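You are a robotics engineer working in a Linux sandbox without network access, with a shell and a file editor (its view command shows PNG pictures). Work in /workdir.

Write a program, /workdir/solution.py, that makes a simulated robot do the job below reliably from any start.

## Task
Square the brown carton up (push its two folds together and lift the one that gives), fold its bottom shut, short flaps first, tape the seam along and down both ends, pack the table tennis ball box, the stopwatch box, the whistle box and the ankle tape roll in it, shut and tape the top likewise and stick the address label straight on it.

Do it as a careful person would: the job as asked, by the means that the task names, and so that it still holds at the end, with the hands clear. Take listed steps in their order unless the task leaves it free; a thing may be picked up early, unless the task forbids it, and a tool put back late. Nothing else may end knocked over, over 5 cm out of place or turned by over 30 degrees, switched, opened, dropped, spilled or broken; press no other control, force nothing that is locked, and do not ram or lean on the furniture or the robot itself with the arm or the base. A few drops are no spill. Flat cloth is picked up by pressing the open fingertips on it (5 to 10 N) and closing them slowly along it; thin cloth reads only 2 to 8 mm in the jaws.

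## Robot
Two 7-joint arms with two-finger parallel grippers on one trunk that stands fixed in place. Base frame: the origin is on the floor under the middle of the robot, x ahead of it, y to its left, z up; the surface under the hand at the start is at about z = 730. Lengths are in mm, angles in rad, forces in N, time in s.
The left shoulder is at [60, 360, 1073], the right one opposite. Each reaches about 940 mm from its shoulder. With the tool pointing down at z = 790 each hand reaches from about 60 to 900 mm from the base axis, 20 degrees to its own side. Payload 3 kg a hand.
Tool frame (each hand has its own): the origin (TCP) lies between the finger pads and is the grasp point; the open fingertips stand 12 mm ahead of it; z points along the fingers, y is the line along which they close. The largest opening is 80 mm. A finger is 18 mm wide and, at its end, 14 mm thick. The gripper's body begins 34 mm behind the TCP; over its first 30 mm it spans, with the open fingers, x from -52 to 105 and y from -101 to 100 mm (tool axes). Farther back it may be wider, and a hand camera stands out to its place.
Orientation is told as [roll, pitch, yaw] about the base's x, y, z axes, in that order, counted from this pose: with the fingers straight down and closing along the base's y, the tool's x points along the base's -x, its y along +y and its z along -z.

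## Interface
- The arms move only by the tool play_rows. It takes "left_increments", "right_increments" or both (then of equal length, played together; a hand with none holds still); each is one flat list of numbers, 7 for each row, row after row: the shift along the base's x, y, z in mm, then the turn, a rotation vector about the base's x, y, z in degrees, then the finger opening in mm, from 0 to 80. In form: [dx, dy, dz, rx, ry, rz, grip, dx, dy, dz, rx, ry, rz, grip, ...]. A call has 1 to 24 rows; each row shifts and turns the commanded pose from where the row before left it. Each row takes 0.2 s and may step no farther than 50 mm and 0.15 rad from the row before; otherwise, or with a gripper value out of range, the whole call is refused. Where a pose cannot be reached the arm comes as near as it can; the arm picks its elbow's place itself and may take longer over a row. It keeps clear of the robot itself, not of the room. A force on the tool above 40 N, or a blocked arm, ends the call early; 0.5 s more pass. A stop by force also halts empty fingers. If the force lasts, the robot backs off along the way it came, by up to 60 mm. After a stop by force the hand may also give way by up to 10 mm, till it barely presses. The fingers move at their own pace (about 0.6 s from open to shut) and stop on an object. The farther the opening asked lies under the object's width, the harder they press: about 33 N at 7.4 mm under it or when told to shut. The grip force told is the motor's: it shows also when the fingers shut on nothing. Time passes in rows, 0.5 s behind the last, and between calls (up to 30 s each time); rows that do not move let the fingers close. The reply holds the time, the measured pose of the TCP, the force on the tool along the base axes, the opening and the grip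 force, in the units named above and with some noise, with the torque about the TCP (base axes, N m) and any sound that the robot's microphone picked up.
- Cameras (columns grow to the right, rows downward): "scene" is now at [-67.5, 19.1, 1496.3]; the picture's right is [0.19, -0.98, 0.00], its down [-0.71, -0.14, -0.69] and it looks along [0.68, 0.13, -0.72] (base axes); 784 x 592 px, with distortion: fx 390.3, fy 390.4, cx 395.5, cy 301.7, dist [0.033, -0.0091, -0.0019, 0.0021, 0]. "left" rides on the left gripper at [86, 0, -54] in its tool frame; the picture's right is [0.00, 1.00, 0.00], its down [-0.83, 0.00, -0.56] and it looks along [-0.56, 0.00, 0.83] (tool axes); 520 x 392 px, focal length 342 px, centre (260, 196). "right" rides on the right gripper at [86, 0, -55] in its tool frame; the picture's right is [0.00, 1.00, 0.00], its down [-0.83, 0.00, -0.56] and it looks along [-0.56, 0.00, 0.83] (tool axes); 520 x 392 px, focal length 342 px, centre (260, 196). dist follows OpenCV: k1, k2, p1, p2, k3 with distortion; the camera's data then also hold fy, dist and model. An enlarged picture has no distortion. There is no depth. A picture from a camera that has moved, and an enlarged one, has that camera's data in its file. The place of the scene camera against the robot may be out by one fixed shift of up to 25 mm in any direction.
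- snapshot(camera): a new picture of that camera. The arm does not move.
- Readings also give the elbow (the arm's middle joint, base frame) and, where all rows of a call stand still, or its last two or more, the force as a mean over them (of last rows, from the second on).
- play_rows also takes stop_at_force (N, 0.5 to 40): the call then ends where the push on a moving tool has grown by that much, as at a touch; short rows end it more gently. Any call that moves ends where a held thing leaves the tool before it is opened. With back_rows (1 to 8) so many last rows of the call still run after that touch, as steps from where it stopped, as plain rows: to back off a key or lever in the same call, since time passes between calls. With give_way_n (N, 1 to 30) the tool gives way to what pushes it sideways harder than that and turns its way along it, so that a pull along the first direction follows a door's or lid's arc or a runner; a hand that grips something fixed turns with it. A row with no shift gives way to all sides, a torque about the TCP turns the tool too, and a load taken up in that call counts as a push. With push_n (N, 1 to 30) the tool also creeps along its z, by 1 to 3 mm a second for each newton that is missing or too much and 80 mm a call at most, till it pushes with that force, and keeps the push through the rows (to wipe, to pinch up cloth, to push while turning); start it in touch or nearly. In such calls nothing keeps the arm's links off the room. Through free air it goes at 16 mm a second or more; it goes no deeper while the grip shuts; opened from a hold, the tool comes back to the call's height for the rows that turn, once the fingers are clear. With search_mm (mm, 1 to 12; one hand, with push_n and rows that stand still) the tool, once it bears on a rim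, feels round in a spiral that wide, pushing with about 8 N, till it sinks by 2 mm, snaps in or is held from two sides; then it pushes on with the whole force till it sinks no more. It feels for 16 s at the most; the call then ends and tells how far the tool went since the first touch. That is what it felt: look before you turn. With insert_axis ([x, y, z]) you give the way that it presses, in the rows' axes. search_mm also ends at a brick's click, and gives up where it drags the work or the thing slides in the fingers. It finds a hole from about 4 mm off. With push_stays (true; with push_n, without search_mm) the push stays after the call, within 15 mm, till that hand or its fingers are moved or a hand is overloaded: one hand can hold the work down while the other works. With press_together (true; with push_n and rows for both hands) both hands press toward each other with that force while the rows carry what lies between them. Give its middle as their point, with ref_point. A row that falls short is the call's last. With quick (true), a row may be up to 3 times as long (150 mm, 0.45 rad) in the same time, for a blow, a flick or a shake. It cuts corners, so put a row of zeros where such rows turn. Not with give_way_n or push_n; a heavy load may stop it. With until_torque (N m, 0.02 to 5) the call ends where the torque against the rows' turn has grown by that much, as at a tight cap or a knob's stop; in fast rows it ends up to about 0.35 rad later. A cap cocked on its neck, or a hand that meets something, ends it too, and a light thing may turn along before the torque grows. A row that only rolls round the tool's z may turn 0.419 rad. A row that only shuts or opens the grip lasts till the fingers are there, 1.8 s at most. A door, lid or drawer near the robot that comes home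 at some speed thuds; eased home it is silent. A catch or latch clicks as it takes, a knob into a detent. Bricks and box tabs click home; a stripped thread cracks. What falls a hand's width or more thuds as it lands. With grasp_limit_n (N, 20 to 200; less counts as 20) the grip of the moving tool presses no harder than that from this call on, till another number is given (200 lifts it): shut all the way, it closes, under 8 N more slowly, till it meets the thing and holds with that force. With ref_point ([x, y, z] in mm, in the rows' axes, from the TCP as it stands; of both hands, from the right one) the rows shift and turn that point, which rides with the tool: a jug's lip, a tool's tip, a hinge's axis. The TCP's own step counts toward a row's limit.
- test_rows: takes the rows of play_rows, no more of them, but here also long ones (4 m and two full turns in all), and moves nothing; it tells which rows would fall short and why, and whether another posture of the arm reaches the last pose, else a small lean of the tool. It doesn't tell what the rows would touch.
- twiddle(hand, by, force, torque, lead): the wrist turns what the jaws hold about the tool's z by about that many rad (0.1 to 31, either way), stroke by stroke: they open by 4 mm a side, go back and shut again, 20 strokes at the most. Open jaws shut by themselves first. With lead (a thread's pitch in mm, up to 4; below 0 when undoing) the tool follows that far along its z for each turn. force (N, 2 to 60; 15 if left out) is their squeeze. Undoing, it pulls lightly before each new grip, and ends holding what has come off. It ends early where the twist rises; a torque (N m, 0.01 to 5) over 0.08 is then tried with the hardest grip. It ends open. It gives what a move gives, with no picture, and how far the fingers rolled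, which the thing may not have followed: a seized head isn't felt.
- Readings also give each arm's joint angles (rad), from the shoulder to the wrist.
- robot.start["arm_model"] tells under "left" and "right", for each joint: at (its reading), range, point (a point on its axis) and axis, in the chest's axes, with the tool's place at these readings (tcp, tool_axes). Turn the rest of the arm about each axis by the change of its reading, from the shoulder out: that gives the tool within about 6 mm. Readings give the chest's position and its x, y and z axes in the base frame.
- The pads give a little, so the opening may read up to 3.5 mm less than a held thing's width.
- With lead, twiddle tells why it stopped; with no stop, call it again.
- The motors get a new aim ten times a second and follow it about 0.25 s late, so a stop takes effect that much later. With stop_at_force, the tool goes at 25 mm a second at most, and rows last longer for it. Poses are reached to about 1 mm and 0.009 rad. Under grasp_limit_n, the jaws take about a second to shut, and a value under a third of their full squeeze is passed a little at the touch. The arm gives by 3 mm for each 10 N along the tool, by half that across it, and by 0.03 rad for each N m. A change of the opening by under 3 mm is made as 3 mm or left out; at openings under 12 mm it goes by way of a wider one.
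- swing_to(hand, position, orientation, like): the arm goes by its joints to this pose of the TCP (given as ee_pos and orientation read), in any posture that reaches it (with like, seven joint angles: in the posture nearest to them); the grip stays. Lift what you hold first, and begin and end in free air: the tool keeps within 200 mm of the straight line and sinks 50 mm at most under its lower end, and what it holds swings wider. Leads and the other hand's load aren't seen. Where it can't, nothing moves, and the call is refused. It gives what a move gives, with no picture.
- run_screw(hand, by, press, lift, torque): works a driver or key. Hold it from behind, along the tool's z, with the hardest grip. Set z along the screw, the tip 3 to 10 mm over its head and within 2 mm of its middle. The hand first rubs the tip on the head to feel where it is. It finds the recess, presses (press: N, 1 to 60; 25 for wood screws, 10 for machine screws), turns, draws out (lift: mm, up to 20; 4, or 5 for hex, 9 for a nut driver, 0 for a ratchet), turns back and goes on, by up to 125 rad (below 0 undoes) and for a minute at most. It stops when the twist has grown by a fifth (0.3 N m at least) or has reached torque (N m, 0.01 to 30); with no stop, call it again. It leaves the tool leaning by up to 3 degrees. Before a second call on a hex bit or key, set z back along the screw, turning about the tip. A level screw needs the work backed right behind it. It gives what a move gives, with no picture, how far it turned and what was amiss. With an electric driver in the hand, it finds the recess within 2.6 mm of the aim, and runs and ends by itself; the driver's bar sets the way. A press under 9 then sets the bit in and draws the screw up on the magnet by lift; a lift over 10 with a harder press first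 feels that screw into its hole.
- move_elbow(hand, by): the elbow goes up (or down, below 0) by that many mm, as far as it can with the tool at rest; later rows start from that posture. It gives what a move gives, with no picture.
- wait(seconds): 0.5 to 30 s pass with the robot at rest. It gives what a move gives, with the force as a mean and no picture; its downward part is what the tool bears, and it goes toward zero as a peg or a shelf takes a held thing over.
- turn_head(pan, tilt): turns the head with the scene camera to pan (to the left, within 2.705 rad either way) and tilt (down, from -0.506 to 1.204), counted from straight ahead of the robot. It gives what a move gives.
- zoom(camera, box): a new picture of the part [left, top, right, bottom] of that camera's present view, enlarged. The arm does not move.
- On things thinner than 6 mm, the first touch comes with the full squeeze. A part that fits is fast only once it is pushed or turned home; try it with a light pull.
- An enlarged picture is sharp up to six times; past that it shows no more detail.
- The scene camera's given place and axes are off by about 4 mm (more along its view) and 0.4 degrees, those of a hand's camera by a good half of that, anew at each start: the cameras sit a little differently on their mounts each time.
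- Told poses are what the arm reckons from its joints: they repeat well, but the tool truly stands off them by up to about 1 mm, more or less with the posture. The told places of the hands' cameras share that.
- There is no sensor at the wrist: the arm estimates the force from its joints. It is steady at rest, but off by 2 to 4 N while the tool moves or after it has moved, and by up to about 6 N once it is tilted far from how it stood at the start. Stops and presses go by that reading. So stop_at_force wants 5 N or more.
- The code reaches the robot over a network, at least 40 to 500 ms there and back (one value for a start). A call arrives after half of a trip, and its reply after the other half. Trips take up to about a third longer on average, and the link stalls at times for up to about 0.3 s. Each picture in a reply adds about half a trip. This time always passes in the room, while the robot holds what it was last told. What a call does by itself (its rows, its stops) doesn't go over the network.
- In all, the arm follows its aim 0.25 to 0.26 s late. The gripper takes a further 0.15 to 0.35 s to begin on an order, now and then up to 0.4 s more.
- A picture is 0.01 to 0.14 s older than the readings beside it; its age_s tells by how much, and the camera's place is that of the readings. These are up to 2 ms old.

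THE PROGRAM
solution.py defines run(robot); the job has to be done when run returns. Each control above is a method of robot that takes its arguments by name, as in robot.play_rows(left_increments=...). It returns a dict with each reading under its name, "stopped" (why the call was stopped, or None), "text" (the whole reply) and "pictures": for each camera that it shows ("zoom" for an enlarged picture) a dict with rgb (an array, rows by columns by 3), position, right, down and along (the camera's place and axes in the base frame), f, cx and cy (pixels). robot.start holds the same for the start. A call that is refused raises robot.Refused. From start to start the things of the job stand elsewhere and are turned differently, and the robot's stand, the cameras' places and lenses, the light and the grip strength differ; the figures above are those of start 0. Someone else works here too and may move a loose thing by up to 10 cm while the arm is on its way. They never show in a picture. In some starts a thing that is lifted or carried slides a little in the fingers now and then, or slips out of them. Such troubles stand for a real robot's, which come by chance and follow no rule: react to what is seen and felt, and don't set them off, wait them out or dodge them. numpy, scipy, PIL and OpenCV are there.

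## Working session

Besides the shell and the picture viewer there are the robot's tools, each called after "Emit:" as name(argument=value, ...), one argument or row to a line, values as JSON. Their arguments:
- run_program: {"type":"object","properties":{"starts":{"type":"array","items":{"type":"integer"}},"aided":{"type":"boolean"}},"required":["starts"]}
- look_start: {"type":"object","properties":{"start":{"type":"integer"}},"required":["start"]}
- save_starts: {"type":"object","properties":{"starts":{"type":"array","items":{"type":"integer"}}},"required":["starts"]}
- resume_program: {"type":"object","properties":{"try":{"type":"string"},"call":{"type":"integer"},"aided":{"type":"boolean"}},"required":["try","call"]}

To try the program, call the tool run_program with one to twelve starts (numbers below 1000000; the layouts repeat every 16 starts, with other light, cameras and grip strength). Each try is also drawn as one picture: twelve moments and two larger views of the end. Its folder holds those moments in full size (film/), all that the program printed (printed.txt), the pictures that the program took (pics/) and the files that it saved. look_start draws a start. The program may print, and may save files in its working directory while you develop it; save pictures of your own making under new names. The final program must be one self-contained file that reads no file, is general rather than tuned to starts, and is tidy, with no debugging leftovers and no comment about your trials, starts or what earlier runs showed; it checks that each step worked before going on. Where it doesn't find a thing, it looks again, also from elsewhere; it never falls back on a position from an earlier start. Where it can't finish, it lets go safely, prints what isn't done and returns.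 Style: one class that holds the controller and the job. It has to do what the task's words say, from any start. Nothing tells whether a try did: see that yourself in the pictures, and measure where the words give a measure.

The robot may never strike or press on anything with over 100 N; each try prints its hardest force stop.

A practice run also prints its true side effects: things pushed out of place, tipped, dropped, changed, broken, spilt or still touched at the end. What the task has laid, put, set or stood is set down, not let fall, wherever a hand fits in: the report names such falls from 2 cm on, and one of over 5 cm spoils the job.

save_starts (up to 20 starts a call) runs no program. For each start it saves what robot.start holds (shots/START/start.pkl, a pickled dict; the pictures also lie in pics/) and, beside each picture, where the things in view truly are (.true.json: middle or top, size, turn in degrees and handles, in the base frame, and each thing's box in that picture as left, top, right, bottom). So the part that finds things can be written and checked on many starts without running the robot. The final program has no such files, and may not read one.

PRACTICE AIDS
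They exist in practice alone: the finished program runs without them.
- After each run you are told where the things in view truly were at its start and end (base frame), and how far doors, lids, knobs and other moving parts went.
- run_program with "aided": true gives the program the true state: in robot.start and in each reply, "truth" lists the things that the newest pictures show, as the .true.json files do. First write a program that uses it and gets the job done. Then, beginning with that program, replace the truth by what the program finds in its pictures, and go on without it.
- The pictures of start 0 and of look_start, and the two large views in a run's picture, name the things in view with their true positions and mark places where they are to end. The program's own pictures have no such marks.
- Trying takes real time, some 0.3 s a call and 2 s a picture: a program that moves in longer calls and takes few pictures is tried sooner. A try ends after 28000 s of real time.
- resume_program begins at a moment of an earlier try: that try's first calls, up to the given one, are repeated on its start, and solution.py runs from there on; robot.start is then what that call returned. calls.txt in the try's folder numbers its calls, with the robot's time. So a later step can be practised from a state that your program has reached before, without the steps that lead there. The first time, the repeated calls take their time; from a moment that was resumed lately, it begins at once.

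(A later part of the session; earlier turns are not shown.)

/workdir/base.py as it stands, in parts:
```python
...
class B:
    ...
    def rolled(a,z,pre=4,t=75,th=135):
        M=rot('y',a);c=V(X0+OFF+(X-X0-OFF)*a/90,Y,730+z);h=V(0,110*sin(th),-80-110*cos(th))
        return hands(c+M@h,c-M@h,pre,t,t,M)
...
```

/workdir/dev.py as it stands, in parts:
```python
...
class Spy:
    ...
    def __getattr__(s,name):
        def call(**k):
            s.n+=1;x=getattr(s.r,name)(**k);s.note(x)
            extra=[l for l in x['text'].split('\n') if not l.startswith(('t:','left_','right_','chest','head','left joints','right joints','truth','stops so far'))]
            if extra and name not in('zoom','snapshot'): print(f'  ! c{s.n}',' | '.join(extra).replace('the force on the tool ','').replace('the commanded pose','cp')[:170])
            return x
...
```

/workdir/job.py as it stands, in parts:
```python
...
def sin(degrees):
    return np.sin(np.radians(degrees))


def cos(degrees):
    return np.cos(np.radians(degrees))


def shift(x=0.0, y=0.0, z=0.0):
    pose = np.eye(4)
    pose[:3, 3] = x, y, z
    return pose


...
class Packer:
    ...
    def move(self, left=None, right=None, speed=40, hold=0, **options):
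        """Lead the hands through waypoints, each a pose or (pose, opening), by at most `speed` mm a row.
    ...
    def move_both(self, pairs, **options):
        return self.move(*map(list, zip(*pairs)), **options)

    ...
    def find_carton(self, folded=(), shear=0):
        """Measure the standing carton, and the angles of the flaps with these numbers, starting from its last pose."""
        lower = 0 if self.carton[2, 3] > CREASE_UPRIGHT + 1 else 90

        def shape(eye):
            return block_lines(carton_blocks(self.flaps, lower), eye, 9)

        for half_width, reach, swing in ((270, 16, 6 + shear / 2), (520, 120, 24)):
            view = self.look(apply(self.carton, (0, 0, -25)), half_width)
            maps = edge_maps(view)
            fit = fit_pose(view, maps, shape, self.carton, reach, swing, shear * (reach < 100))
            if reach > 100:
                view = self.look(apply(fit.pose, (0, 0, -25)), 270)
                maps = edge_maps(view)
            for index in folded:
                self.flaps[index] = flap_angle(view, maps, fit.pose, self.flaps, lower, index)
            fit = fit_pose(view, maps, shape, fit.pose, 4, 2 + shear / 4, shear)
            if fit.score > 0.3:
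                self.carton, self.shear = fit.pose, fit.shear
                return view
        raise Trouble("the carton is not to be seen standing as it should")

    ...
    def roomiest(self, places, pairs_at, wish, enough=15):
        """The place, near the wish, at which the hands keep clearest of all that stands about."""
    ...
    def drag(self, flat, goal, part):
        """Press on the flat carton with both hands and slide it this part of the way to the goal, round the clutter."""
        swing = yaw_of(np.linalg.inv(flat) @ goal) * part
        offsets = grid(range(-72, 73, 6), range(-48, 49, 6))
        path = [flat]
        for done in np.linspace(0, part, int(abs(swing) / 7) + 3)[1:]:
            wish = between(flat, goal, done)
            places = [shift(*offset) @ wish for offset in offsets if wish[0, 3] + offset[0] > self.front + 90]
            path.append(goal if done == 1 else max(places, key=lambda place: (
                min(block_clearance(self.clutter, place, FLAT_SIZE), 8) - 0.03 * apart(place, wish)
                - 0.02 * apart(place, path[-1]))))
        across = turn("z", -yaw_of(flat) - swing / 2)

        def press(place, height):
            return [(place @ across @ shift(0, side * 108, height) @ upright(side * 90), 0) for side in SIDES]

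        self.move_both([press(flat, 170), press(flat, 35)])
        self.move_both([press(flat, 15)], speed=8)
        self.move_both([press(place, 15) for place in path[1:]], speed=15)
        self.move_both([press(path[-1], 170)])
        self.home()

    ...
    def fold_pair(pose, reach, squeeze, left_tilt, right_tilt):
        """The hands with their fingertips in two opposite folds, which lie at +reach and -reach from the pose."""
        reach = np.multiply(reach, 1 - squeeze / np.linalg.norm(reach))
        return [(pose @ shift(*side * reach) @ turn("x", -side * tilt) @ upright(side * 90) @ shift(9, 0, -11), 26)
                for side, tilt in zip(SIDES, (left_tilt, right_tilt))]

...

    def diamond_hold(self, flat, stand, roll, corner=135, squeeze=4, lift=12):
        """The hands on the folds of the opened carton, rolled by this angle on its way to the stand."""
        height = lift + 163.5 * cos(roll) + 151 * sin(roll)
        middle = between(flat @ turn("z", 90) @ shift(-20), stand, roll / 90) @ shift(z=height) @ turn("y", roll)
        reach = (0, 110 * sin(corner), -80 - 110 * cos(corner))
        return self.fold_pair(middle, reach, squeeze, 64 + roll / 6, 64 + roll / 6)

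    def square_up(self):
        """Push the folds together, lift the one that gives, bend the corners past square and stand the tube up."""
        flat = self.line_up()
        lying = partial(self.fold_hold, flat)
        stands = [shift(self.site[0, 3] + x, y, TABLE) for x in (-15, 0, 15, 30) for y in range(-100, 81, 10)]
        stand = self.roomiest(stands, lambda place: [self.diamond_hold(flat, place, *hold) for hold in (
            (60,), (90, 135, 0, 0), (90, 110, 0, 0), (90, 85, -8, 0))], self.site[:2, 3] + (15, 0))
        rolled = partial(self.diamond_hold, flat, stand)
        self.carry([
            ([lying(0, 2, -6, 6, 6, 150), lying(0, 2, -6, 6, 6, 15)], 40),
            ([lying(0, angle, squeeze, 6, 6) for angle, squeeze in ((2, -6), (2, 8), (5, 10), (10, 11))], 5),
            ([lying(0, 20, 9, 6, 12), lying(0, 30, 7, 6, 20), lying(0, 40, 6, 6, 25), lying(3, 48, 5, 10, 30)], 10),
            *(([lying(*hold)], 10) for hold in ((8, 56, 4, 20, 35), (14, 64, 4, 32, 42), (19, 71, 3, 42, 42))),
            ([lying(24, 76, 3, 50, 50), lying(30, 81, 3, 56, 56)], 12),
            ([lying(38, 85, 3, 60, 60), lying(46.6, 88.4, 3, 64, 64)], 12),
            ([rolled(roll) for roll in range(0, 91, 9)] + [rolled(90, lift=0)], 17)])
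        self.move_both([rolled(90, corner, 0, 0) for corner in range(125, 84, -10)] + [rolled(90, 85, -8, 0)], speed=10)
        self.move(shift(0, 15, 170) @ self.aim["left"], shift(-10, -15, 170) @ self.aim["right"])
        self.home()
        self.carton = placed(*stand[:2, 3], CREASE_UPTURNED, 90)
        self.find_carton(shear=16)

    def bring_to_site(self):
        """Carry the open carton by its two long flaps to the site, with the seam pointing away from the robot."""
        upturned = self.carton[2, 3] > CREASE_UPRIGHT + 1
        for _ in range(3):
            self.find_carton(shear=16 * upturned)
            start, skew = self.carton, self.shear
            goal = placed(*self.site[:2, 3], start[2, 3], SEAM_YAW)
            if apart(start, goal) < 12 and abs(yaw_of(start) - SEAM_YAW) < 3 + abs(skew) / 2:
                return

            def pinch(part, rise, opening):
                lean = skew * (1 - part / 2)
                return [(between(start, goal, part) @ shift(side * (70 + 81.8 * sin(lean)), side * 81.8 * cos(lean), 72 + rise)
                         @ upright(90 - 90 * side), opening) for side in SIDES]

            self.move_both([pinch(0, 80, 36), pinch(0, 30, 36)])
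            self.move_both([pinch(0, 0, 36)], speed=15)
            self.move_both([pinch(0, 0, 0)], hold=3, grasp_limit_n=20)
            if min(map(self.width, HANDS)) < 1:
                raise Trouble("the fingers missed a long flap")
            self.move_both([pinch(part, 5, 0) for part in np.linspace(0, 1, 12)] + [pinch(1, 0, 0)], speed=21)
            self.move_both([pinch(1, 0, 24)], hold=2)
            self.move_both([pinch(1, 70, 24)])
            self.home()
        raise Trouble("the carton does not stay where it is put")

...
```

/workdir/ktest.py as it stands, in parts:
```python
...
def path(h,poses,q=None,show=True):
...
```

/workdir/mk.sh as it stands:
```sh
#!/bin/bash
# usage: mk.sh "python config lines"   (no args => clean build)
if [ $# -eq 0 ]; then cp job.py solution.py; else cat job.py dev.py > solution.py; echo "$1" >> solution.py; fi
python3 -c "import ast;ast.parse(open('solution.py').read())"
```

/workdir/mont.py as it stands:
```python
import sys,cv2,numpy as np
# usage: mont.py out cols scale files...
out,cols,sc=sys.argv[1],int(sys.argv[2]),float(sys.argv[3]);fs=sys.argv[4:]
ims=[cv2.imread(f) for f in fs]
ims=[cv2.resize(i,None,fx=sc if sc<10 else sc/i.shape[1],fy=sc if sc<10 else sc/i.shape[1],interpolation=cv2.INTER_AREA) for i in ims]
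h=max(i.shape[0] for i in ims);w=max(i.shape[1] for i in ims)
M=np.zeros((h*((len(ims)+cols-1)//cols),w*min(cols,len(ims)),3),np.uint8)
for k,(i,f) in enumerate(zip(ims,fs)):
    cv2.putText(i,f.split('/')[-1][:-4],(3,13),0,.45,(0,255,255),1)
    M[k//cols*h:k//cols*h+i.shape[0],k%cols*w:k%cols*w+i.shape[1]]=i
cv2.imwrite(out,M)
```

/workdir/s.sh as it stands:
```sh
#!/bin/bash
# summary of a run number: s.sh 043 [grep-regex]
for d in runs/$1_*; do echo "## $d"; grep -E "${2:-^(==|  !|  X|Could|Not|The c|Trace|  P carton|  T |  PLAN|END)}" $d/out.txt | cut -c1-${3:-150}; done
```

```bash
cd /workdir && grep -A28 'PLAN (595' runs/043_start16/out.txt | cut -c5-130; grep 'square_up:74' runs/043_start{18,23,28}/out.txt | cut -c10-140
```

```text
AN (595,-20,0) front 408.0 room ['(80,100)', '(30,40)', '(40,39)', '(25,33)']
L square_up:733 c45 (563,207,759) e (-0.5,-0.9,0.4) F (0,-0,-2) w 26.0 ey 317 q (0.1,0.5,0.1,2.3,0.1,0.3,-1.4) 
R square_up:733 c45 (566,-204,764) e (0.5,0.8,-0.6) F (0,0,2) w 26.0 ey -314 q (0.2,0.5,0.1,2.3,0.1,0.3,-1.4) 
L square_up:733 c46 (564,200,743) e (0.6,10.8,-1.3) F (0,23,-1) w 26.0 ey 310 q (0.2,0.6,0.1,2.3,0.1,0.3,-1.4) 
R square_up:733 c46 (567,-196,770) e (1.6,-9.9,-0.8) F (0,-23,2) w 26.0 ey -308 q (0.2,0.5,0.1,2.3,0.1,0.3,-1.4) 
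L square_up:733 c47 (564,176,756) e (0.5,5.0,0.1) F (-0,10,-1) w 26.0 ey 320 q (0.1,0.6,0.2,2.3,0.1,0.3,-1.4) 
R square_up:733 c47 (567,-175,859) e (1.8,-4.3,2.6) F (1,-11,6) w 26.0 ey -379 q (-0.4,0.4,0.6,2.3,0.6,0.5,-1.9) 
L square_up:733 c48 (565,168,773) e (1.2,4.8,0.4) F (-0,11,-1) w 26.0 ey 365 q (-0.2,0.6,0.5,2.3,0.3,0.3,-1.6) 
R square_up:733 c48 (566,-165,871) e (1.5,-2.7,2.4) F (0,-8,8) w 26.0 ey -387 q (-0.4,0.4,0.7,2.3,0.7,0.5,-2.0) 
L square_up:733 c49 (565,158,794) e (1.0,5.1,0.9) F (-0,11,0) w 26.0 ey 417 q (-0.5,0.7,0.7,2.3,0.5,0.3,-1.8) 
R square_up:733 c49 (567,-153,881) e (1.8,-2.4,2.7) F (0,-7,6) w 26.0 ey -400 q (-0.5,0.4,0.8,2.3,0.9,0.6,-2.1) 
c50 left hand out of reach, approached as far as the arm can: row 1
L square_up:733 c51 (565,149,810) e (1.3,5.8,1.5) F (-1,11,1) w 26.0 ey 334 q (0.0,0.5,0.3,2.2,1.2,0.6,-2.4) 
R square_up:733 c51 (566,-141,888) e (1.5,-1.7,2.0) F (-2,-5,10) w 26.0 ey -396 q (-0.5,0.4,0.8,2.3,0.9,0.6,-2.1) 
L square_up:733 c52 (566,127,845) e (1.5,6.5,1.9) F (-2,14,6) w 26.0 ey 351 q (-0.1,0.5,0.3,2.2,1.4,0.8,-2.5) 
R square_up:733 c52 (566,-119,892) e (1.7,-1.6,1.7) F (0,-4,11) w 26.0 ey -428 q (-0.6,0.5,0.9,2.3,1.1,0.6,-2.3) 
L square_up:733 c53 (566,97,890) e (2.0,6.5,0.0) F (-2,13,-0) w 26.0 ey 352 q (-0.1,0.4,0.4,2.2,1.4,0.9,-2.5) 
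R square_up:733 c53 (567,-93,890) e (2.2,-5.6,-0.9) F (-1,-10,0) w 26.0 ey -444 q (-0.6,0.6,1.0,2.2,1.1,0.6,-2.4) 
L square_up:733 c54 (586,68,881) e (0.3,1.7,0.0) F (-2,4,-0) w 26.0 ey 373 q (-0.1,0.8,0.3,1.9,1.4,1.4,-1.0) 
R square_up:733 c54 (590,-107,880) e (-0.1,-0.6,-1.5) F (-3,-4,2) w 26.0 ey -466 q (-0.6,0.9,0.7,1.9,1.1,1.2,-1.0) 
c55 left hand out of reach, approached as far as the arm can: row 1
L square_up:741 c56 (494,109,882) e (0.5,0.8,0.5) F (-1,-1,1) w 26.0 ey 348 q (0.0,0.6,0.1,2.2,1.5,1.6,-1.2) 
R square_up:741 c56 (683,-147,880) e (0.3,1.0,-1.1) F (-2,-1,2) w 26.0 ey -461 q (-0.5,1.1,0.6,1.6,1.0,1.4,-0.8) 
L square_up:742 c57 (494,124,1051) e (-0.0,0.3,0.2) F (-1,-0,0) w 26.0 ey 356 q (-0.0,0.1,0.1,2.4,1.5,1.6,-0.9) 
R square_up:742 c57 (674,-162,1049) e (0.7,1.2,-2.3) F (-0,1,1) w 26.0 ey -464 q (-0.6,0.7,0.8,1.7,1.1,1.4,-0.6) 
carton c62 s0.50 (558,-42,54) err (0.2,-0.5,0.1) shear -9.4/-9.1 [0, 0, 0, 0] WIDE
(558,-42,908,54) t 90
et the carton straight for its bottom c63 t103.4 real141
carton c64 s0.50 (558,-42,54) err (0.2,-0.5,0.1) shear -9.4/-9.1 [0, 0, 0, 0] 
start18/out.txt:    L square_up:741 c67 (494,108,881) e (-0.1,-0.1,0.1) F (-3,3,-1) w 26.0 ey 358 q (-0.0,0.6,0.1,2.2,1.4,1.5,-1.2)
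start18/out.txt:    R square_up:741 c67 (684,-148,880) e (0.8,0.7,-0.8) F (-2,-0,1) w 26.0 ey -457 q (-0.5,1.1,0.6,1.6,1.0,1.4,-0.8
start18/out.txt:    L square_up:742 c68 (494,124,1052) e (0.1,0.5,0.8) F (-3,3,-3) w 26.0 ey 359 q (-0.1,0.1,0.1,2.4,1.5,1.6,-0.9) 
start18/out.txt:    R square_up:742 c68 (673,-163,1050) e (-0.0,0.4,-0.9) F (1,-1,-0) w 26.0 ey -459 q (-0.6,0.7,0.7,1.7,1.1,1.4,-0
start23/out.txt:    L square_up:741 c55 (494,98,882) e (0.1,0.2,0.8) F (0,2,3) w 25.9 ey 347 q (0.0,0.6,0.1,2.2,1.5,1.6,-1.2) 
start23/out.txt:    R square_up:741 c55 (682,-158,880) e (-0.4,0.5,-1.1) F (-2,1,2) w 25.9 ey -401 q (-0.2,0.9,0.2,1.5,1.3,1.6,-0.9
start23/out.txt:    L square_up:742 c56 (494,114,1051) e (-0.1,0.5,0.3) F (-1,2,4) w 25.9 ey 354 q (-0.0,0.1,0.1,2.4,1.5,1.6,-0.9) 
start23/out.txt:    R square_up:742 c56 (673,-173,1050) e (-0.0,-0.1,-1.3) F (-1,-0,1) w 25.9 ey -404 q (-0.3,0.6,0.3,1.7,1.3,1.6,-
start28/out.txt:    L square_up:741 c55 (533,68,881) e (-0.3,0.2,0.2) F (2,-0,0) w 26.0 ey 378 q (-0.2,0.7,0.4,2.1,1.4,1.4,-1.1) 
start28/out.txt:    R square_up:741 c55 (723,-187,880) e (-0.0,1.3,-1.4) F (-4,4,1) w 26.0 ey -461 q (-0.5,1.2,0.6,1.3,0.9,1.5,-0.7
start28/out.txt:    L square_up:742 c57 (534,83,1051) e (0.3,-0.1,0.4) F (3,-1,0) w 26.0 ey 349 q (-0.0,0.2,0.2,2.2,1.5,1.6,-0.9) 
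start28/out.txt:    R square_up:742 c57 (713,-202,1049) e (-0.2,1.0,-1.9) F (-3,2,-1) w 26.0 ey -471 q (-0.6,0.8,0.7,1.5,1.0,1.5,-0
start28/out.txt:  X square_up:745
```

View /workdir/runs/043_start28/film.png

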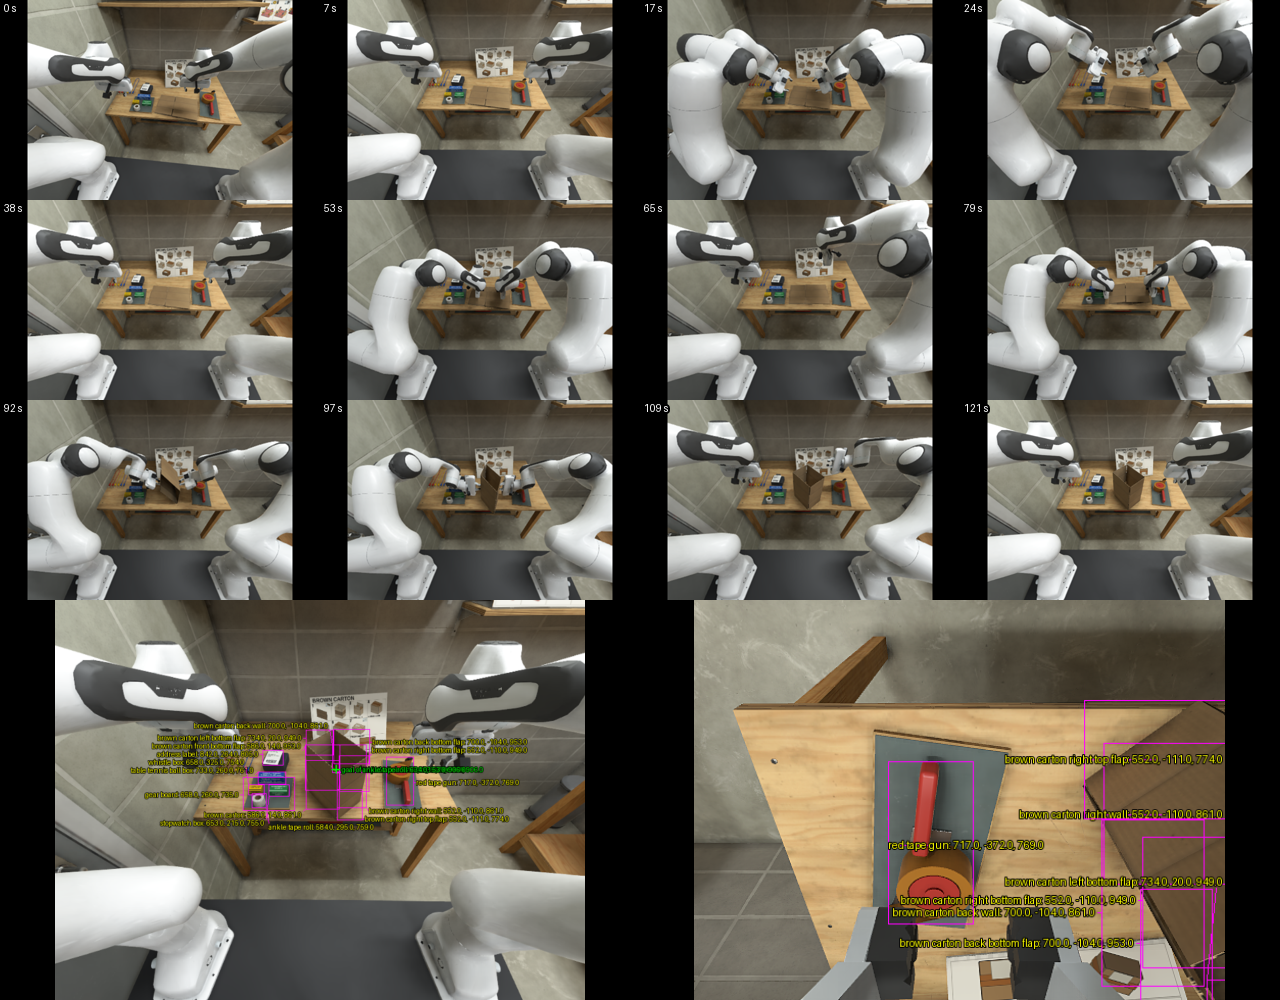

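```bash
cd /workdir && cat > ed.py <<'E'
import sys
def rep(*pairs):
    s=open('/workdir/job.py').read()
    for a,b in zip(pairs[::2],pairs[1::2]):
        assert s.count(a)==1,(s.count(a),a)
        s=s.replace(a,b)
    open('/workdir/job.py','w').write(s)
def fn(name,text):
    """replace def name (method or function) by text"""
    import ast
    s=open('/workdir/job.py').read();L=s.split('\n');t=ast.parse(s)
    nodes=[n for n in t.body if isinstance(n,ast.FunctionDef)]+[m for n in t.body if isinstance(n,ast.ClassDef) for m in n.body if isinstance(m,ast.FunctionDef)]
    n,=[n for n in nodes if n.name==name];a=min([n.lineno]+[d.lineno for d in n.decorator_list])
    L[a-1:n.end_lineno]=text.strip('\n').split('\n');open('/workdir/job.py','w').write('\n'.join(L))
E
python3 - <<'E'
from ed import *
rep('''        self.move_both([press(flat, 170), press(flat, 35)])
        self.move_both([press(flat, 15)], speed=8)
        self.move_both([press(place, 15) for place in path[1:]], speed=15)
''','''        self.move_both([press(flat, 170), press(flat, 35)])
        self.move_both([press(flat, 18)], speed=2)
        self.move_both([press(place, 18) for place in path[1:]], speed=15)
''',
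'''    def diamond_hold(self, flat, stand, roll, corner=135, squeeze=4, lift=12):''','''    def diamond_hold(self, flat, stand, roll, lift=12, slack=0):''',
'''        reach = (0, 110 * sin(corner), -80 - 110 * cos(corner))
        return self.fold_pair(middle, reach, squeeze, 64 + roll / 6, 64 + roll / 6)''',
'''        return self.fold_pair(middle, (0, 77.8, -2.2), 4 + roll / 45 - slack, 64 + roll / 6, 64 + roll / 6)''',
'''        stand = self.roomiest(stands, lambda place: [self.diamond_hold(flat, place, *hold) for hold in (
            (60,), (90, 135, 0, 0), (90, 110, 0, 0), (90, 85, -8, 0))], self.site[:2, 3] + (15, 0))''',
'''        stand = self.roomiest(stands, lambda place: [self.diamond_hold(flat, place, *hold) for hold in (
            (60, 12, 0), (90, 0, 0), (90, 0, 40), (90, 0, 78))], self.site[:2, 3] + (15, 0))''',
'''        self.move_both([rolled(90, corner, 0, 0) for corner in range(125, 84, -10)] + [rolled(90, 85, -8, 0)], speed=10)
        self.move(shift(0, 15, 170) @ self.aim["left"], shift(-10, -15, 170) @ self.aim["right"])
''','''        self.move_both([rolled(90, 0, 78)], speed=8)
        self.move_both([rolled(90, 170, 95)])
''',
'''CREASE_UPTURNED, 90)''','''CREASE_UPTURNED, 51)''',
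'''            self.move_both([pinch(1, 0, 24)], hold=2)
''','''            self.carton = goal
            self.move_both([pinch(1, 0, 24)], hold=2)
''',
'''(520, 120, 24)''','''(520, 120, 45)''','fit.score > 0.3:','fit.score > 0.34:')
E
./mk.sh "UNTIL='pack the table';FAILS=0"
```

```text
(no output)
```

Emit:
run_program(
  starts=[20,28,31],
  aided=true,
)

```text
start 20: the program ran to its end; ended at 253 s after 139 calls; force stops 0; side effects: none; picture: runs/044_start20/film.png
truly, at the start (base frame, mm): table tennis ball box middle [324.0, 408.0, 761.0], turned 85.0 degrees; brown carton inside top [365.0, 136.0, 813.0], turned -94.0 degrees; stopwatch box middle [408.0, 445.0, 755.0], turned 85.0 degrees; whistle box middle [393.0, 336.0, 754.0], turned 85.0 degrees; ankle tape roll middle [469.0, 359.0, 759.0], turned 85.0 degrees; address label middle [589.0, 260.0, 805.0], turned -70.0 degrees; gear board middle [399.0, 401.0, 735.0], turned 85.0 degrees; yellow plug middle [563.0, 514.0, 737.0], turned 90.0 degrees; blue plug middle [563.0, 486.0, 737.0], turned 90.0 degrees; yellow plug middle [563.0, 546.0, 737.0], turned 90.0 degrees; red plug middle [563.0, 574.0, 737.0], turned 90.0 degrees; blue plug middle [563.0, 454.0, 737.0], turned 90.0 degrees; red plug middle [563.0, 606.0, 737.0], turned 90.0 degrees; brown carton left top flap middle [499.0, 158.0, 738.0], turned to 0.0 degrees (shut 90.0, open 0.0); brown carton front top flap middle [501.0, 127.0, 732.0], turned to 0.0 degrees (shut 90.0, open 0.0); brown carton back top flap middle [491.0, -32.0, 741.0], turned to 0.0 degrees (shut 90.0, open 0.0)
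truly, at the end (base frame, mm): brown carton middle [529.0, 35.0, 861.0], turned -166.0 degrees; table tennis ball box middle [324.0, 408.0, 761.0], turned 85.0 degrees; stopwatch box middle [408.0, 445.0, 755.0], turned 85.0 degrees; whistle box middle [393.0, 336.0, 754.0], turned 85.0 degrees; ankle tape roll middle [469.0, 359.0, 759.0], turned 85.0 degrees; address label middle [590.0, 275.0, 805.0], turned -79.0 degrees; brown carton back bottom flap middle [558.0, -94.0, 937.0], turned to 52.7 degrees (shut 90.0, open 0.0); red tape gun middle [472.0, -337.0, 769.0], turned 4.0 degrees; brown carton right bottom flap middle [478.0, -64.0, 909.0], turned to 88.4 degrees (shut 90.0, open 0.0); brown carton back wall middle [566.0, -125.0, 861.0], turned to 91.4 degrees (shut 90.0, open 0.0); brown carton right wall middle [439.0, -73.0, 861.0], turned to 88.6 degrees (shut 90.0, open 0.0); tape gun board middle [479.0, -342.0, 735.0], turned -86.0 degrees; gear board middle [399.0, 401.0, 735.0], turned 85.0 degrees; label feeder middle [612.0, 270.0, 767.0], turned -71.0 degrees; brown carton front bottom flap middle [537.0, 3.0, 937.0], turned to 52.8 degrees (shut 90.0, open 0.0); blue plug middle [563.0, 454.0, 737.0], turned 90.0 degrees
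truly, parts that move: brown carton left top flap turns from 90 (shut) to 0 (open) degrees: 0 at the start, -0.2 to 0 on the way, -0.2 at the end; brown carton front top flap turns from 90 (shut) to 0 (open) degrees: 0 at the start, 0 to 5.2 on the way, 1.4 at the end; brown carton back top flap turns from 90 (shut) to 0 (open) degrees: 0 at the start, 0 to 3.8 on the way, 0.1 at the end; brown carton left wall turns from 90 (shut) to 0 (open) degrees: 2 at the start, 2 to 135 on the way, 88.6 at the end; brown carton back wall turns from 90 (shut) to 0 (open) degrees: 178 at the start, 45 to 178 on the way, 91.4 at the end; brown carton left bottom flap turns from 90 (shut) to 0 (open) degrees: 0 at the start, 0 to 122.4 on the way, 88.4 at the end; brown carton front bottom flap turns from 90 (shut) to 0 (open) degrees: 0 at the start, -1.1 to 90.3 on the way, 52.8 at the end; brown carton back bottom flap turns from 90 (shut) to 0 (open) degrees: 0 at the start, -4.2 to 90.3 on the way, 52.7 at the end

start 28: the program ran to its end; ended at 118 s after 63 calls; force stops 1, the hardest at 47 N; side effects: none; picture: runs/044_start28/film.png
truly, at the start (base frame, mm): brown carton middle [673.0, 5.0, 732.0], turned -99.0 degrees; table tennis ball box middle [733.0, 260.0, 761.0], turned -90.0 degrees; brown carton inside top [629.0, 12.0, 813.0], turned -99.0 degrees; stopwatch box middle [653.0, 215.0, 755.0], turned -90.0 degrees; whistle box middle [658.0, 325.0, 754.0], turned -90.0 degrees; ankle tape roll middle [584.0, 295.0, 759.0], turned -90.0 degrees; address label middle [842.0, 264.0, 805.0], turned -96.0 degrees; brown carton back bottom flap middle [559.0, -139.0, 741.0], turned to 0.0 degrees (shut 90.0, open 0.0); brown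 carton right bottom flap middle [558.0, -169.0, 735.0], turned to -0.0 degrees (shut 90.0, open 0.0); brown carton back wall middle [649.0, -153.0, 741.0], turned to 178.0 degrees (shut 90.0, open 0.0); brown carton back top flap middle [740.0, -166.0, 741.0], turned to 0.0 degrees (shut 90.0, open 0.0); brown carton front bottom flap middle [583.0, 19.0, 732.0], turned to 0.0 degrees (shut 90.0, open 0.0); brown carton left bottom flap middle [591.0, 48.0, 738.0], turned to 0.0 degrees (shut 90.0, open 0.0); brown carton left wall middle [678.0, 35.0, 738.0], turned to 2.0 degrees (shut 90.0, open 0.0); red tape gun middle [717.0, -372.0, 769.0], turned -9.0 degrees; brown carton front top flap middle [763.0, -8.0, 732.0], turned to 0.0 degrees (shut 90.0, open 0.0)
truly, at the end (base frame, mm): brown carton middle [653.0, 39.0, 843.0], turned -90.0 degrees; table tennis ball box middle [733.0, 260.0, 761.0], turned -90.0 degrees; brown carton inside top [608.0, -43.0, 850.0], turned -90.0 degrees; stopwatch box middle [653.0, 215.0, 755.0], turned -90.0 degrees; whistle box middle [658.0, 325.0, 754.0], turned -90.0 degrees; ankle tape roll middle [584.0, 295.0, 759.0], turned -90.0 degrees; address label middle [842.0, 264.0, 805.0], turned -96.0 degrees; brown carton back bottom flap middle [562.0, -125.0, 843.0], turned to -0.0 degrees (shut 90.0, open 0.0); brown carton left bottom flap middle [565.0, -34.0, 954.0], turned to 1.5 degrees (shut 90.0, open 0.0); brown carton back wall middle [653.0, -125.0, 843.0], turned to 95.1 degrees (shut 90.0, open 0.0); brown carton left wall middle [653.0, -34.0, 955.0], turned to 84.9 degrees (shut 90.0, open 0.0); brown carton front bottom flap middle [561.0, 39.0, 843.0], turned to 0.1 degrees (shut 90.0, open 0.0);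 gear board middle [658.0, 260.0, 735.0], turned -90.0 degrees; red tape gun middle [717.0, -372.0, 769.0], turned -9.0 degrees; brown carton back top flap middle [744.0, -125.0, 843.0], turned to 0.0 degrees (shut 90.0, open 0.0); brown carton left top flap middle [740.0, -33.0, 955.0], turned to 0.1 degrees (shut 90.0, open 0.0)
truly, parts that move: brown carton back bottom flap turns from 90 (shut) to 0 (open) degrees: 0 at the start, 0 to 0 on the way, -0 at the end; brown carton right bottom flap turns from 90 (shut) to 0 (open) degrees: -0 at the start, -0 to 1.1 on the way, 1.1 at the end; brown carton back wall turns from 90 (shut) to 0 (open) degrees: 178 at the start, 45 to 178 on the way, 95.1 at the end; brown carton back top flap turns from 90 (shut) to 0 (open) degrees: 0 at the start, 0 to 0 on the way, 0 at the end; brown carton front bottom flap turns from 90 (shut) to 0 (open) degrees: 0 at the start, 0 to 0.1 on the way, 0.1 at the end; brown carton left bottom flap turns from 90 (shut) to 0 (open) degrees: 0 at the start, 0 to 1.5 on the way, 1.5 at the end; brown carton left wall turns from 90 (shut) to 0 (open) degrees: 2 at the start, 2 to 135 on the way, 84.9 at the end; brown carton front top flap turns from 90 (shut) to 0 (open) degrees: 0 at the start, 0 to 3 on the way, 0.7 at the end

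start 31: the program ran to its end; ended at 77 s after 54 calls; force stops 1, the hardest at 40 N; side effects: none; picture: runs/044_start31/film.png
truly, at the start (base frame, mm): table tennis ball box middle [465.0, 288.0, 761.0], turned -90.0 degrees; brown carton inside top [414.0, 56.0, 813.0], turned -90.0 degrees; stopwatch box middle [385.0, 243.0, 755.0], turned -90.0 degrees; whistle box middle [390.0, 353.0, 754.0], turned -90.0 degrees; ankle tape roll middle [316.0, 322.0, 759.0], turned -90.0 degrees; address label middle [608.0, 295.0, 805.0], turned -75.0 degrees; brown carton back wall middle [458.0, -104.0, 741.0], turned to 178.0 degrees (shut 90.0, open 0.0); brown carton back top flap middle [549.0, -104.0, 741.0], turned to 0.0 degrees (shut 90.0, open 0.0); brown carton back bottom flap middle [367.0, -104.0, 741.0], turned to 0.0 degrees (shut 90.0, open 0.0); brown carton left wall middle [458.0, 86.0, 738.0], turned to 2.0 degrees (shut 90.0, open 0.0); brown carton front top flap middle [550.0, 55.0, 732.0], turned to 0.0 degrees (shut 90.0, open 0.0); blue plug middle [563.0, 454.0, 737.0], turned 90.0 degrees; blue plug middle [563.0, 486.0, 737.0], turned 90.0 degrees; brown carton left top flap middle [546.0, 86.0, 738.0], turned to 0.0 degrees (shut 90.0, open 0.0); yellow plug middle [563.0, 514.0, 737.0], turned 90.0 degrees; brown carton front bottom flap middle [367.0, 56.0, 732.0], turned to 0.0 degrees (shut 90.0, open 0.0)
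truly, at the end (base frame, mm): brown carton middle [409.0, 63.0, 732.0], turned -90.0 degrees; table tennis ball box middle [465.0, 288.0, 761.0], turned -90.0 degrees; brown carton inside top [364.0, 63.0, 813.0], turned -90.0 degrees; stopwatch box middle [385.0, 243.0, 755.0], turned -90.0 degrees; whistle box middle [390.0, 353.0, 754.0], turned -90.0 degrees; ankle tape roll middle [316.0, 322.0, 759.0], turned -90.0 degrees; address label middle [608.0, 295.0, 805.0], turned -75.0 degrees; red tape gun middle [466.0, -298.0, 769.0], turned -3.0 degrees; tape gun board middle [472.0, -304.0, 735.0], turned -93.0 degrees; gear board middle [390.0, 288.0, 735.0], turned -90.0 degrees; label feeder middle [633.0, 302.0, 767.0], turned -75.0 degrees; blue plug middle [563.0, 454.0, 737.0], turned 90.0 degrees; blue plug middle [563.0, 486.0, 737.0], turned 90.0 degrees; brown carton right wall middle [407.0, -127.0, 735.0], turned to 2.0 degrees (shut 90.0, open 0.0); brown carton right top flap middle [495.0, -128.0, 735.0], turned to -0.0 degrees (shut 90.0, open 0.0); yellow plug middle [563.0, 514.0, 737.0], turned 90.0 degrees
truly, parts that move: brown carton back wall turns from 90 (shut) to 0 (open) degrees: 178 at the start, 178 to 178 on the way, 178 at the end; brown carton back top flap turns from 90 (shut) to 0 (open) degrees: 0 at the start, 0 to 0 on the way, 0 at the end; brown carton back bottom flap turns from 90 (shut) to 0 (open) degrees: 0 at the start, 0 to 0 on the way, 0 at the end; brown carton left wall turns from 90 (shut) to 0 (open) degrees: 2 at the start, 2 to 2 on the way, 2 at the end; brown carton front top flap turns from 90 (shut) to 0 (open) degrees: 0 at the start, 0 to 0.1 on the way, 0.1 at the end; brown carton left top flap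 turns from 90 (shut) to 0 (open) degrees: 0 at the start, 0 to 0 on the way, 0 at the end; brown carton front bottom flap turns from 90 (shut) to 0 (open) degrees: 0 at the start, 0 to 0 on the way, 0 at the end; brown carton left bottom flap turns from 90 (shut) to 0 (open) degrees: 0 at the start, 0 to 0 on the way, 0 at the end
```

```bash
cd /workdir && sed -i "s/if extra and name not in('zoom','snapshot')/if extra and name not in('zoom','snapshot','move_elbow')/" dev.py; ./s.sh 044 '^(==|  !|  X|Could|Not|Trace|  P carton|  T |  taped)'
```

```text
## runs/044_start20
== look the table over c0 t0.0 real0
  ! c11 left hand out of reach, approached as far as the arm can: row 1
== square the carton up c32 t30.9 real31
  ! c49 left hand out of reach, approached as far as the arm can: row 1
  ! c56 left hand out of reach, approached as far as the arm can: row 1
  P carton c60 s0.51 (589,-64,55) err (11.0,0.3,0.2) shear -8.0/None [0, 0, 0, 0] 
  T (583,-73,908,55) t 90
== set the carton straight for its bottom c61 t87.4 real94
  P carton c62 s0.51 (589,-64,55) err (11.1,0.1,0.2) shear -8.0/None [0, 0, 0, 0] 
  T (583,-73,908,55) t 90
  P carton c71 s0.50 (554,-53,15) err (0.1,-0.5,0.3) shear -1.3/-1.8 [0, 0, 0, 0] 
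  T (554,-53,908,15) t 90
== fold the short bottom flaps c72 t109.7 real115
  P carton c73 s0.50 (553,-53,15) err (-0.2,-0.4,0.2) shear -1.4/-1.8 [0, -2, 0, 0] 
  T (554,-53,908,15) t 90
  P carton c79 s0.50 (553,-54,16) err (-0.1,-0.7,-0.1) shear 1.0/0.8 [62, -2, 0, 0] 
  T (552,-53,908,16) t 90 rbf=63
  P carton c85 s0.50 (550,-54,14) err (-0.5,-0.8,0.4) shear 2.2/1.7 [62, 62, 0, 0] 
  T (550,-53,908,14) t 90 lbf=63 lw=88 rbf=63
== fold the long bottom flaps c86 t140.6 real147
  P carton c87 s0.46 (549,-55,14) err (-1.7,-1.2,0.5) shear 0.0/1.7 [62, 62, -2, 0] 
  T (550,-53,908,14) t 90 lbf=63 lw=88 rbf=63
  P carton c97 s0.38 (553,-55,14) err (1.3,-0.8,-0.6) shear 0.0/2.7 [62, 62, 42, 0] 
  T (552,-55,908,15) t 90 fbf=43 rbf=84
  P carton c102 s0.48 (550,-60,14) err (-0.0,-0.5,0.4) shear 0.0/-0.1 [62, 62, 42, 44] 
  T (550,-60,908,14) t 90 bbf=44 fbf=41 rbf=87
== tape the bottom c103 t178.4 real187
  P carton c111 s0.49 (550,-60,14) err (-0.0,-0.5,0.4) shear 0.0/-0.1 [62, 62, 42, 44] 
  T (550,-60,908,14) t 90 bbf=44 rbf=87
  P carton c136 s0.46 (548,-45,14) err (0.8,-0.7,0.2) shear 0.0/1.0 [90, 90, 90, 90] 
  T (548,-45,908,14) t 90 bbf=53 fbf=53 rbf=88
  taped 0.13
  taped 0.0
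  X 
  T (548,-45,908,14) t 90 bbf=53 fbf=53 rbf=88
Could not tape the bottom: the tape does not cover the seam and the end
## runs/044_start28
== look the table over c0 t0.0 real0
  ! c10 left hand out of reach, approached as far as the arm can: row 1
== square the carton up c31 t42.8 real36
  ! c49 left hand out of reach, approached as far as the arm can: row 1
  ! c53 stopped in row 18 (right hand): passed its limit at 47 N (the readings are from after the stop); cp is now the measured one
  ! c54 left hand out of reach, approached as far as the arm can: row 1
  ! c56 the left forearm leant on something, up to 39 N | hardest press of base, trunk or arm so far: 32 N | stopped in row 6 (left hand): the arm was
  X move:1128 < move_both:468 < carry:480 < square_up:732
  T (652,-47,891,103) t 87
Could not square the carton up: stopped in row 6 (left hand): the arm was blocked (forearm on something outside); the commanded pose is now the measur
  ! c58 the left forearm leant on something, up to 6 N | hardest press of base, trunk or arm so far: 32 N
  ! c59 the left forearm leant on something, up to 5 N | hardest press of base, trunk or arm so far: 32 N
  ! c60 hardest press of base, trunk or arm so far: 32 N
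  ! c61 hardest press of base, trunk or arm so far: 32 N
  ! c62 hardest press of base, trunk or arm so far: 32 N
  ! c63 hardest press of base, trunk or arm so far: 32 N
## runs/044_start31
== look the table over c0 t0.0 real0
  ! c11 left hand out of reach, approached as far as the arm can: row 1
== square the carton up c32 t34.8 real33
  ! c46 stopped in row 3 (left hand): passed its limit at 40 N (the readings are from after the stop); cp is now the measured one
  X move:1128 < move_both:468 < carry:477 < square_up:732
  T (408,-17,779,90) t 0 lw=2
Could not square the carton up: stopped in row 3 (left hand): the force on the tool passed its limit at 40 N (the readings are from after the stop); t
```

```bash
cd /workdir && sed -n '/== tape/,$p' runs/044_start20/out.txt | cut -c3-160 | sed 's/ q (.*) T/ T/'; echo; grep -E 'PLAN|P flat|c5[1-7] ' runs/044_start28/out.txt | cut -c3-130; echo;  grep -E 'PLAN|P |c4[4-7] ' runs/044_start31/out.txt | cut -c3-130
```

```text
 tape the bottom c103 t178.4 real187
P tape gun (378,-361,5) s0.74 err (-1.5,-0.8,0.6)
  R take_gun:845 c106 (427,-357,813) e (-0.7,0.2,-0.7) F (-1,-2,-1) w 56.2 ey -363 q (-0.1,0.1,0.1,2.8,-0.0,0.2,-0.0) 
  R take_gun:848 c108 (427,-358,769) e (-0.0,-0.4,-0.1) F (-1,-2,1) w 56.2 ey -365 q (-0.0,0.3,0.0,2.8,-0.1,0.1,-0.0) 
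  R take_gun:849 c109 (427,-358,769) e (-0.0,-0.5,-0.1) F (-0,-3,1) w 22.0 ey -365 q (-0.0,0.3,0.0,2.8,-0.1,0.1,-0.0) 
  R take_gun:852 c110 (427,-357,968) e (-0.4,0.2,-0.6) F (0,-1,-5) w 22.0 ey -348 Tq[0.03, 0.32, -0.15]
P carton c111 s0.49 (550,-60,14) err (-0.0,-0.5,0.4) shear 0.0/-0.1 [62, 62, 42, 44] 
T (550,-60,908,14) t 90 bbf=44 rbf=87
  L hold_long_flaps:865 c112 (474,-81,993) e (0.8,-0.3,-0.9) F (-2,0,0) w 80.2 ey 291 q (0.1,0.2,0.8,2.2,-0.8,0.6,1.3) 
  L hold_long_flaps:866 c113 (475,-82,928) e (0.9,-1.0,7.5) F (1,0,17) w 29.6 ey 279 q (0.2,0.4,0.7,2.2,-1.0,0.6,1.5) 
  R tape_seam:882 c114 (706,-21,1136) e (-0.1,-0.8,0.8) F (1,-3,-7) w 22.0 ey -330 Tq[0.36, -0.18, 0.43]
  R tape_seam:883 c115 (703,-21,1052) e (0.1,-0.7,-0.6) F (2,-1,-8) w 22.0 ey -330 Tq[0.41, -0.28, 0.52]
  R tape_seam:884 c116 (590,-50,1112) e (-0.0,-0.7,1.8) F (2,-1,-0) w 22.0 ey -346 Tq[0.89, -0.25, 0.38]
  L tape_seam:886 c117 (444,120,1020) e (0.2,0.4,-0.4) F (-1,-2,-0) w 28.9 ey 308 q (-0.1,-0.3,0.7,2.5,0.2,0.9,0.4) 
  R tape_seam:887 c119 (327,-118,1059) e (0.8,-0.8,0.3) F (1,-0,-3) w 22.8 ey -346 Tq[0.57, -0.54, 0.46]
  L tape_seam:890 c120 (598,-4,962) e (0.7,0.6,-0.8) F (-1,0,-0) w 39.9 ey 330 q (-0.1,0.4,0.7,2.1,0.1,0.5,-0.9) 
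  L tape_seam:891 c121 (599,-5,928) e (0.8,-0.6,7.9) F (-2,0,18) w 39.9 ey 328 q (-0.1,0.5,0.7,2.1,0.1,0.4,-0.9) 
  R tape_seam:892 c122 (306,-124,999) e (-0.3,-1.0,-0.6) F (-2,-2,-7) w 22.4 ey -349 Tq[0.19, 0.27, 0.57]
  R tape_seam:893 c123 (346,-113,1031) e (-0.7,-0.9,0.7) F (-3,-2,-6) w 23.2 ey -348 Tq[0.56, 0.3, 0.62]
  R tape_seam:894 c124 (377,-105,1146) e (-0.1,-1.1,0.4) F (0,-2,-6) w 22.0 ey -347 Tq[0.3, -0.16, 0.34]
  L tape_seam:895 c125 (599,96,1038) e (1.0,0.5,-1.4) F (-0,2,-2) w 39.9 ey 345 q (-0.5,0.1,0.9,2.1,0.4,0.7,-1.2) 
  L home:491 c126 (597,96,1049) e (-0.4,0.7,-0.6) F (-1,0,-3) w 39.9 ey 342 q (-0.5,0.1,0.9,2.1,0.4,0.7,-1.2) 
  R tape_seam:897 c128 (562,-251,1146) e (1.5,-1.1,0.5) F (-1,-2,-8) w 22.0 ey -389 Tq[0.46, -0.25, 0.2]
  R put_back:504 c129 (427,-358,989) e (-0.4,-1.0,-0.4) F (1,-2,-4) w 22.0 ey -345 q (-0.1,-0.4,0.1,2.7,0.1,0.8,-0.1) 
  R put_back:506 c130 (428,-358,793) e (0.2,-1.1,-0.6) F (-0,-1,-2) w 22.0 ey -368 q (-0.1,0.2,0.1,2.8,-0.1,0.1,0.0) 
  R put_back:507 c131 (428,-358,770) e (0.6,-0.6,1.2) F (-2,-1,3) w 22.0 ey -368 q (-0.1,0.3,0.0,2.8,-0.1,0.1,0.0) 
  R put_back:508 c132 (428,-358,768) e (0.8,-0.5,-0.6) F (0,-1,-0) w 46.0 ey -368 q (-0.1,0.3,0.0,2.8,-0.1,0.1,0.0) 
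  R put_back:509 c133 (428,-358,888) e (0.5,-0.6,-0.5) F (-2,-2,-1) w 46.0 ey -352 q (-0.1,-0.2,0.1,2.8,0.1,0.5,-0.1) 
  R home:491 c134 (428,-358,1050) e (0.3,-0.4,-0.3) F (-1,-1,-1) w 46.0 ey -334 q (-0.1,-0.5,0.1,2.7,0.1,1.0,-0.1) 
P carton c136 s0.46 (548,-45,14) err (0.8,-0.7,0.2) shear 0.0/1.0 [90, 90, 90, 90] 
T (548,-45,908,14) t 90 bbf=53 fbf=53 rbf=88
taped 0.13
taped 0.0
X 
T (548,-45,908,14) t 90 bbf=53 fbf=53 rbf=88
uld not tape the bottom: the tape does not cover the seam and the end
  L let_go:518 c138 (450,330,1080) e (0.0,0.4,0.0) F (-3,1,1) w 39.9 ey 341 q (-0.1,-0.5,0.1,2.5,0.1,1.1,0.0) 
  R let_go:518 c139 (450,-330,1080) e (0.0,0.0,0.1) F (0,-1,1) w 46.0 ey -342 q (-0.1,-0.5,0.1,2.5,0.1,1.1,0.0) 
OP
D t252.5 real307

PLAN (652,-44,15) front 510.0 room ['(16,43)', '(84,76)', '(72,81)', '(58,61)', '(93,73)', '(92,67)', '(38,27)']
PLAN (686,-62,-90) front 510.0 room ['(6,7)', '(17,41)']
P flat carton (664,-74,-99) s0.44 err (-0.2,3.5,0.4)
P flat carton (686,-64,-90) s0.46 err (0.7,3.0,-0.1)
PLAN (667,-40,0) front 510.0 room ['(98,100)', '(19,40)', '(9,40)', '(9,29)']
  L square_up:732 c51 (668,62,845) e (1.4,6.5,2.2) F (2,10,4) w 26.0 ey 349 q (-0.1,0.7,0.5,1.8,1.1,0.7,-2.3) 
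  R square_up:732 c51 (668,-185,893) e (1.7,-2.0,3.4) F (-4,-2,9) w 26.0 ey -453 q (-0.6,0.7,0.8,1.9,0.8,0.8,-2.1) 
  L square_up:732 c52 (668,31,891) e (1.9,6.1,0.7) F (0,10,-1) w 26.0 ey 350 q (-0.1,0.7,0.5,1.8,1.2,0.8,-2.3) 
  R square_up:732 c52 (667,-158,889) e (1.1,-5.9,-1.0) F (-3,-10,-0) w 26.0 ey -464 q (-0.6,0.8,0.8,1.9,0.9,0.8,-2.2) 
! c53 stopped in row 18 (right hand): passed its limit at 47 N (the readings are from after the stop); cp is now the measured on
  L square_up:732 c53 (662,44,944) e (0.0,0.0,0.0) F (4,0,-0) w 26.2 ey 378 q (-0.2,0.8,0.5,1.6,1.2,1.3,-1.1) 
  R square_up:732 c53 (668,-136,950) e (0.0,0.0,0.0) F (-2,1,0) w 25.9 ey -459 q (-0.5,0.9,0.7,1.7,0.9,1.3,-1.1) 
! c54 left hand out of reach, approached as far as the arm can: row 1
! c56 the left forearm leant on something, up to 39 N | hardest press of base, trunk or arm so far: 32 N | stopped in row 6 (lef
  L square_up:732 c56 (674,99,776) e (0.0,0.0,0.0) F (-0,-0,-0) w 26.0 ey 240 q (0.5,0.8,-0.1,1.8,0.6,0.6,-1.7) 
  R square_up:732 c56 (665,-231,864) e (0.0,0.0,0.0) F (-1,2,-0) w 25.9 ey -411 q (-0.4,0.6,0.5,2.0,0.5,0.7,-1.9) 

P tape gun (373,-312,-2) s0.73 err (2.0,-1.4,0.7)
P address label (607,296,15) s0.82 err (-0.4,0.7,0.4) z804.0 t0
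P table tennis ball box (464,287,90) s0.73 err (0.6,-0.9,0.2) z740.0 t0
P stopwatch box (384,242,90) s0.68 err (1.1,-1.0,0.4) z740.0 t0
P whistle box (389,352,90) s0.73 err (1.2,-1.5,0.4) z740.0 t0
P ankle tape roll (314,321,0) s0.72 err (0.7,-1.9,-90.0) z740.0 t0
PLAN (556,-20,15) front 256.0 room ['(21,17)', '(67,37)', '(75,70)', '(53,28)', '(74,35)', '(73,43)', '(30,25)']
PLAN (408,-18,-90) front 256.0 room ['(-3,-5)', '(11,48)']
P flat carton (459,-25,-90) s0.49 err (1.4,1.3,0.1)
P flat carton (409,-18,-90) s0.48 err (1.4,0.1,-0.1)
PLAN (586,-30,0) front 256.0 room ['(96,86)', '(30,39)', '(25,24)', '(2,17)']
  L square_up:732 c45 (389,187,759) e (-0.3,-0.9,0.1) F (-1,0,-0) w 26.0 ey 282 q (0.3,0.4,0.2,2.7,0.7,0.0,-1.7) 
  R square_up:732 c45 (388,-225,763) e (-0.2,-0.5,-1.7) F (-1,0,1) w 26.0 ey -289 q (0.3,0.3,0.2,2.8,0.9,0.0,-1.9) 
! c46 stopped in row 3 (left hand): passed its limit at 40 N (the readings are from after the stop); cp is now the measured one
  L square_up:732 c46 (388,188,754) e (0.0,0.0,0.0) F (-0,1,1) w 26.0 ey 282 q (0.3,0.4,0.3,2.7,0.7,-0.0,-1.7) 
  R square_up:732 c46 (390,-224,759) e (0.0,0.0,0.0) F (-1,2,1) w 26.0 ey -289 q (0.3,0.3,0.2,2.7,0.9,0.0,-2.0) 
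  L square_up:732 c47 (389,188,893) e (-0.2,0.3,-0.3) F (-0,0,-1) w 26.0 ey 348 q (0.5,-0.2,0.0,2.8,0.2,0.4,-1.3) 
  R square_up:732 c47 (388,-224,900) e (-1.1,-0.1,0.3) F (-2,0,-2) w 26.0 ey -364 q (0.4,-0.2,-0.1,2.9,0.2,0.5,-1.4) 
```

```bash
cd /workdir && ls runs/044_start20/film; python3 mont.py v/m.png 2 600 runs/044_start20/film/*_0{9,8}*.png $(ls runs/044_start20/pics/*zoom.png | tail -3) 2>&1 | tail -1; grep -n "def tape" -A32 base.py | cut -c1-220
```

```text
00_0s.png
01_12s.png
02_31s.png
03_50s.png
04_68s.png
05_85s.png
06_105s.png
07_128s.png
08_154s.png
09_184s.png
10_221s.png
11_253s.png
AttributeError: 'NoneType' object has no attribute 'shape'
247:def tape(b):
248-    b.see((600,-340,770),keys=('gun',));g=b.T['red tape gun'];G=rot('z',g['yaw']);P=V(*g['handles'][0])+G@V(50,0,0)
249-    b.go(right=[(P+Z*100,G@DOWN,50),(P,)],quiet=True);b.go(right=[(P,None,0)],hold=3,grasp_limit_n=200,quiet=True)
250-    c,M=centre(b);holdlong(b);p,R=gunpose(c,M,160,40,80)
251-    b.go(right=[(P+Z*200,),(V(680,-220,c[2]+220),R),(p,R)]);b.see()
252-    def go(ps,v=8): b.go(right=[gunpose(c,M,*p) for p in ps],v=v)
253-    go([(145,-50,85)],15)
254-    go([(120,-50,85),(120,0,85),(117,9,83),(108,16,80),(40,16,80)]);b.see()
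255-    p,R=b.cmd['left'];b.go(left=[(p-R[:,2]*40,),(p+V(-30,200,100),DOWN)],quiet=True)
256-    go([(-95,16,80),(-100,18,35)])
257-    R=M@rot('x',-25)@upright(90)
258-    b.go(left=[(*at(c+M@V(60,45,40),R,[9,0,12]),40)],quiet=True);b.go(left=[at(c+M@V(60,45,-3),R,[9,0,12])],v=8)
259-    go([(-115,18,35),(-125,12,35),(-129,0,35),(-121,-6,35),(-121,-50,35)]);b.see()
260-    go([(-121,-50,e) for e in (39,43,47,51)])
261-    go([(-150,-50,51),(-180,50,80)],20)
262-    b.go(left=(b.cmd['left'][0]+V(0,100,120),),quiet=True);home(b,'left')
263-    b.go(right=[(V(560,-250,c[2]+220),),(P+Z*200,G@DOWN),(P+Z*15,)]);b.go(right=(P,),v=5);b.go(right=(P,None,50),hold=3,quiet=True);b.go(right=(P+Z*200,),quiet=True);home(b,'right');b.see(keys=('gun','carton'))
```

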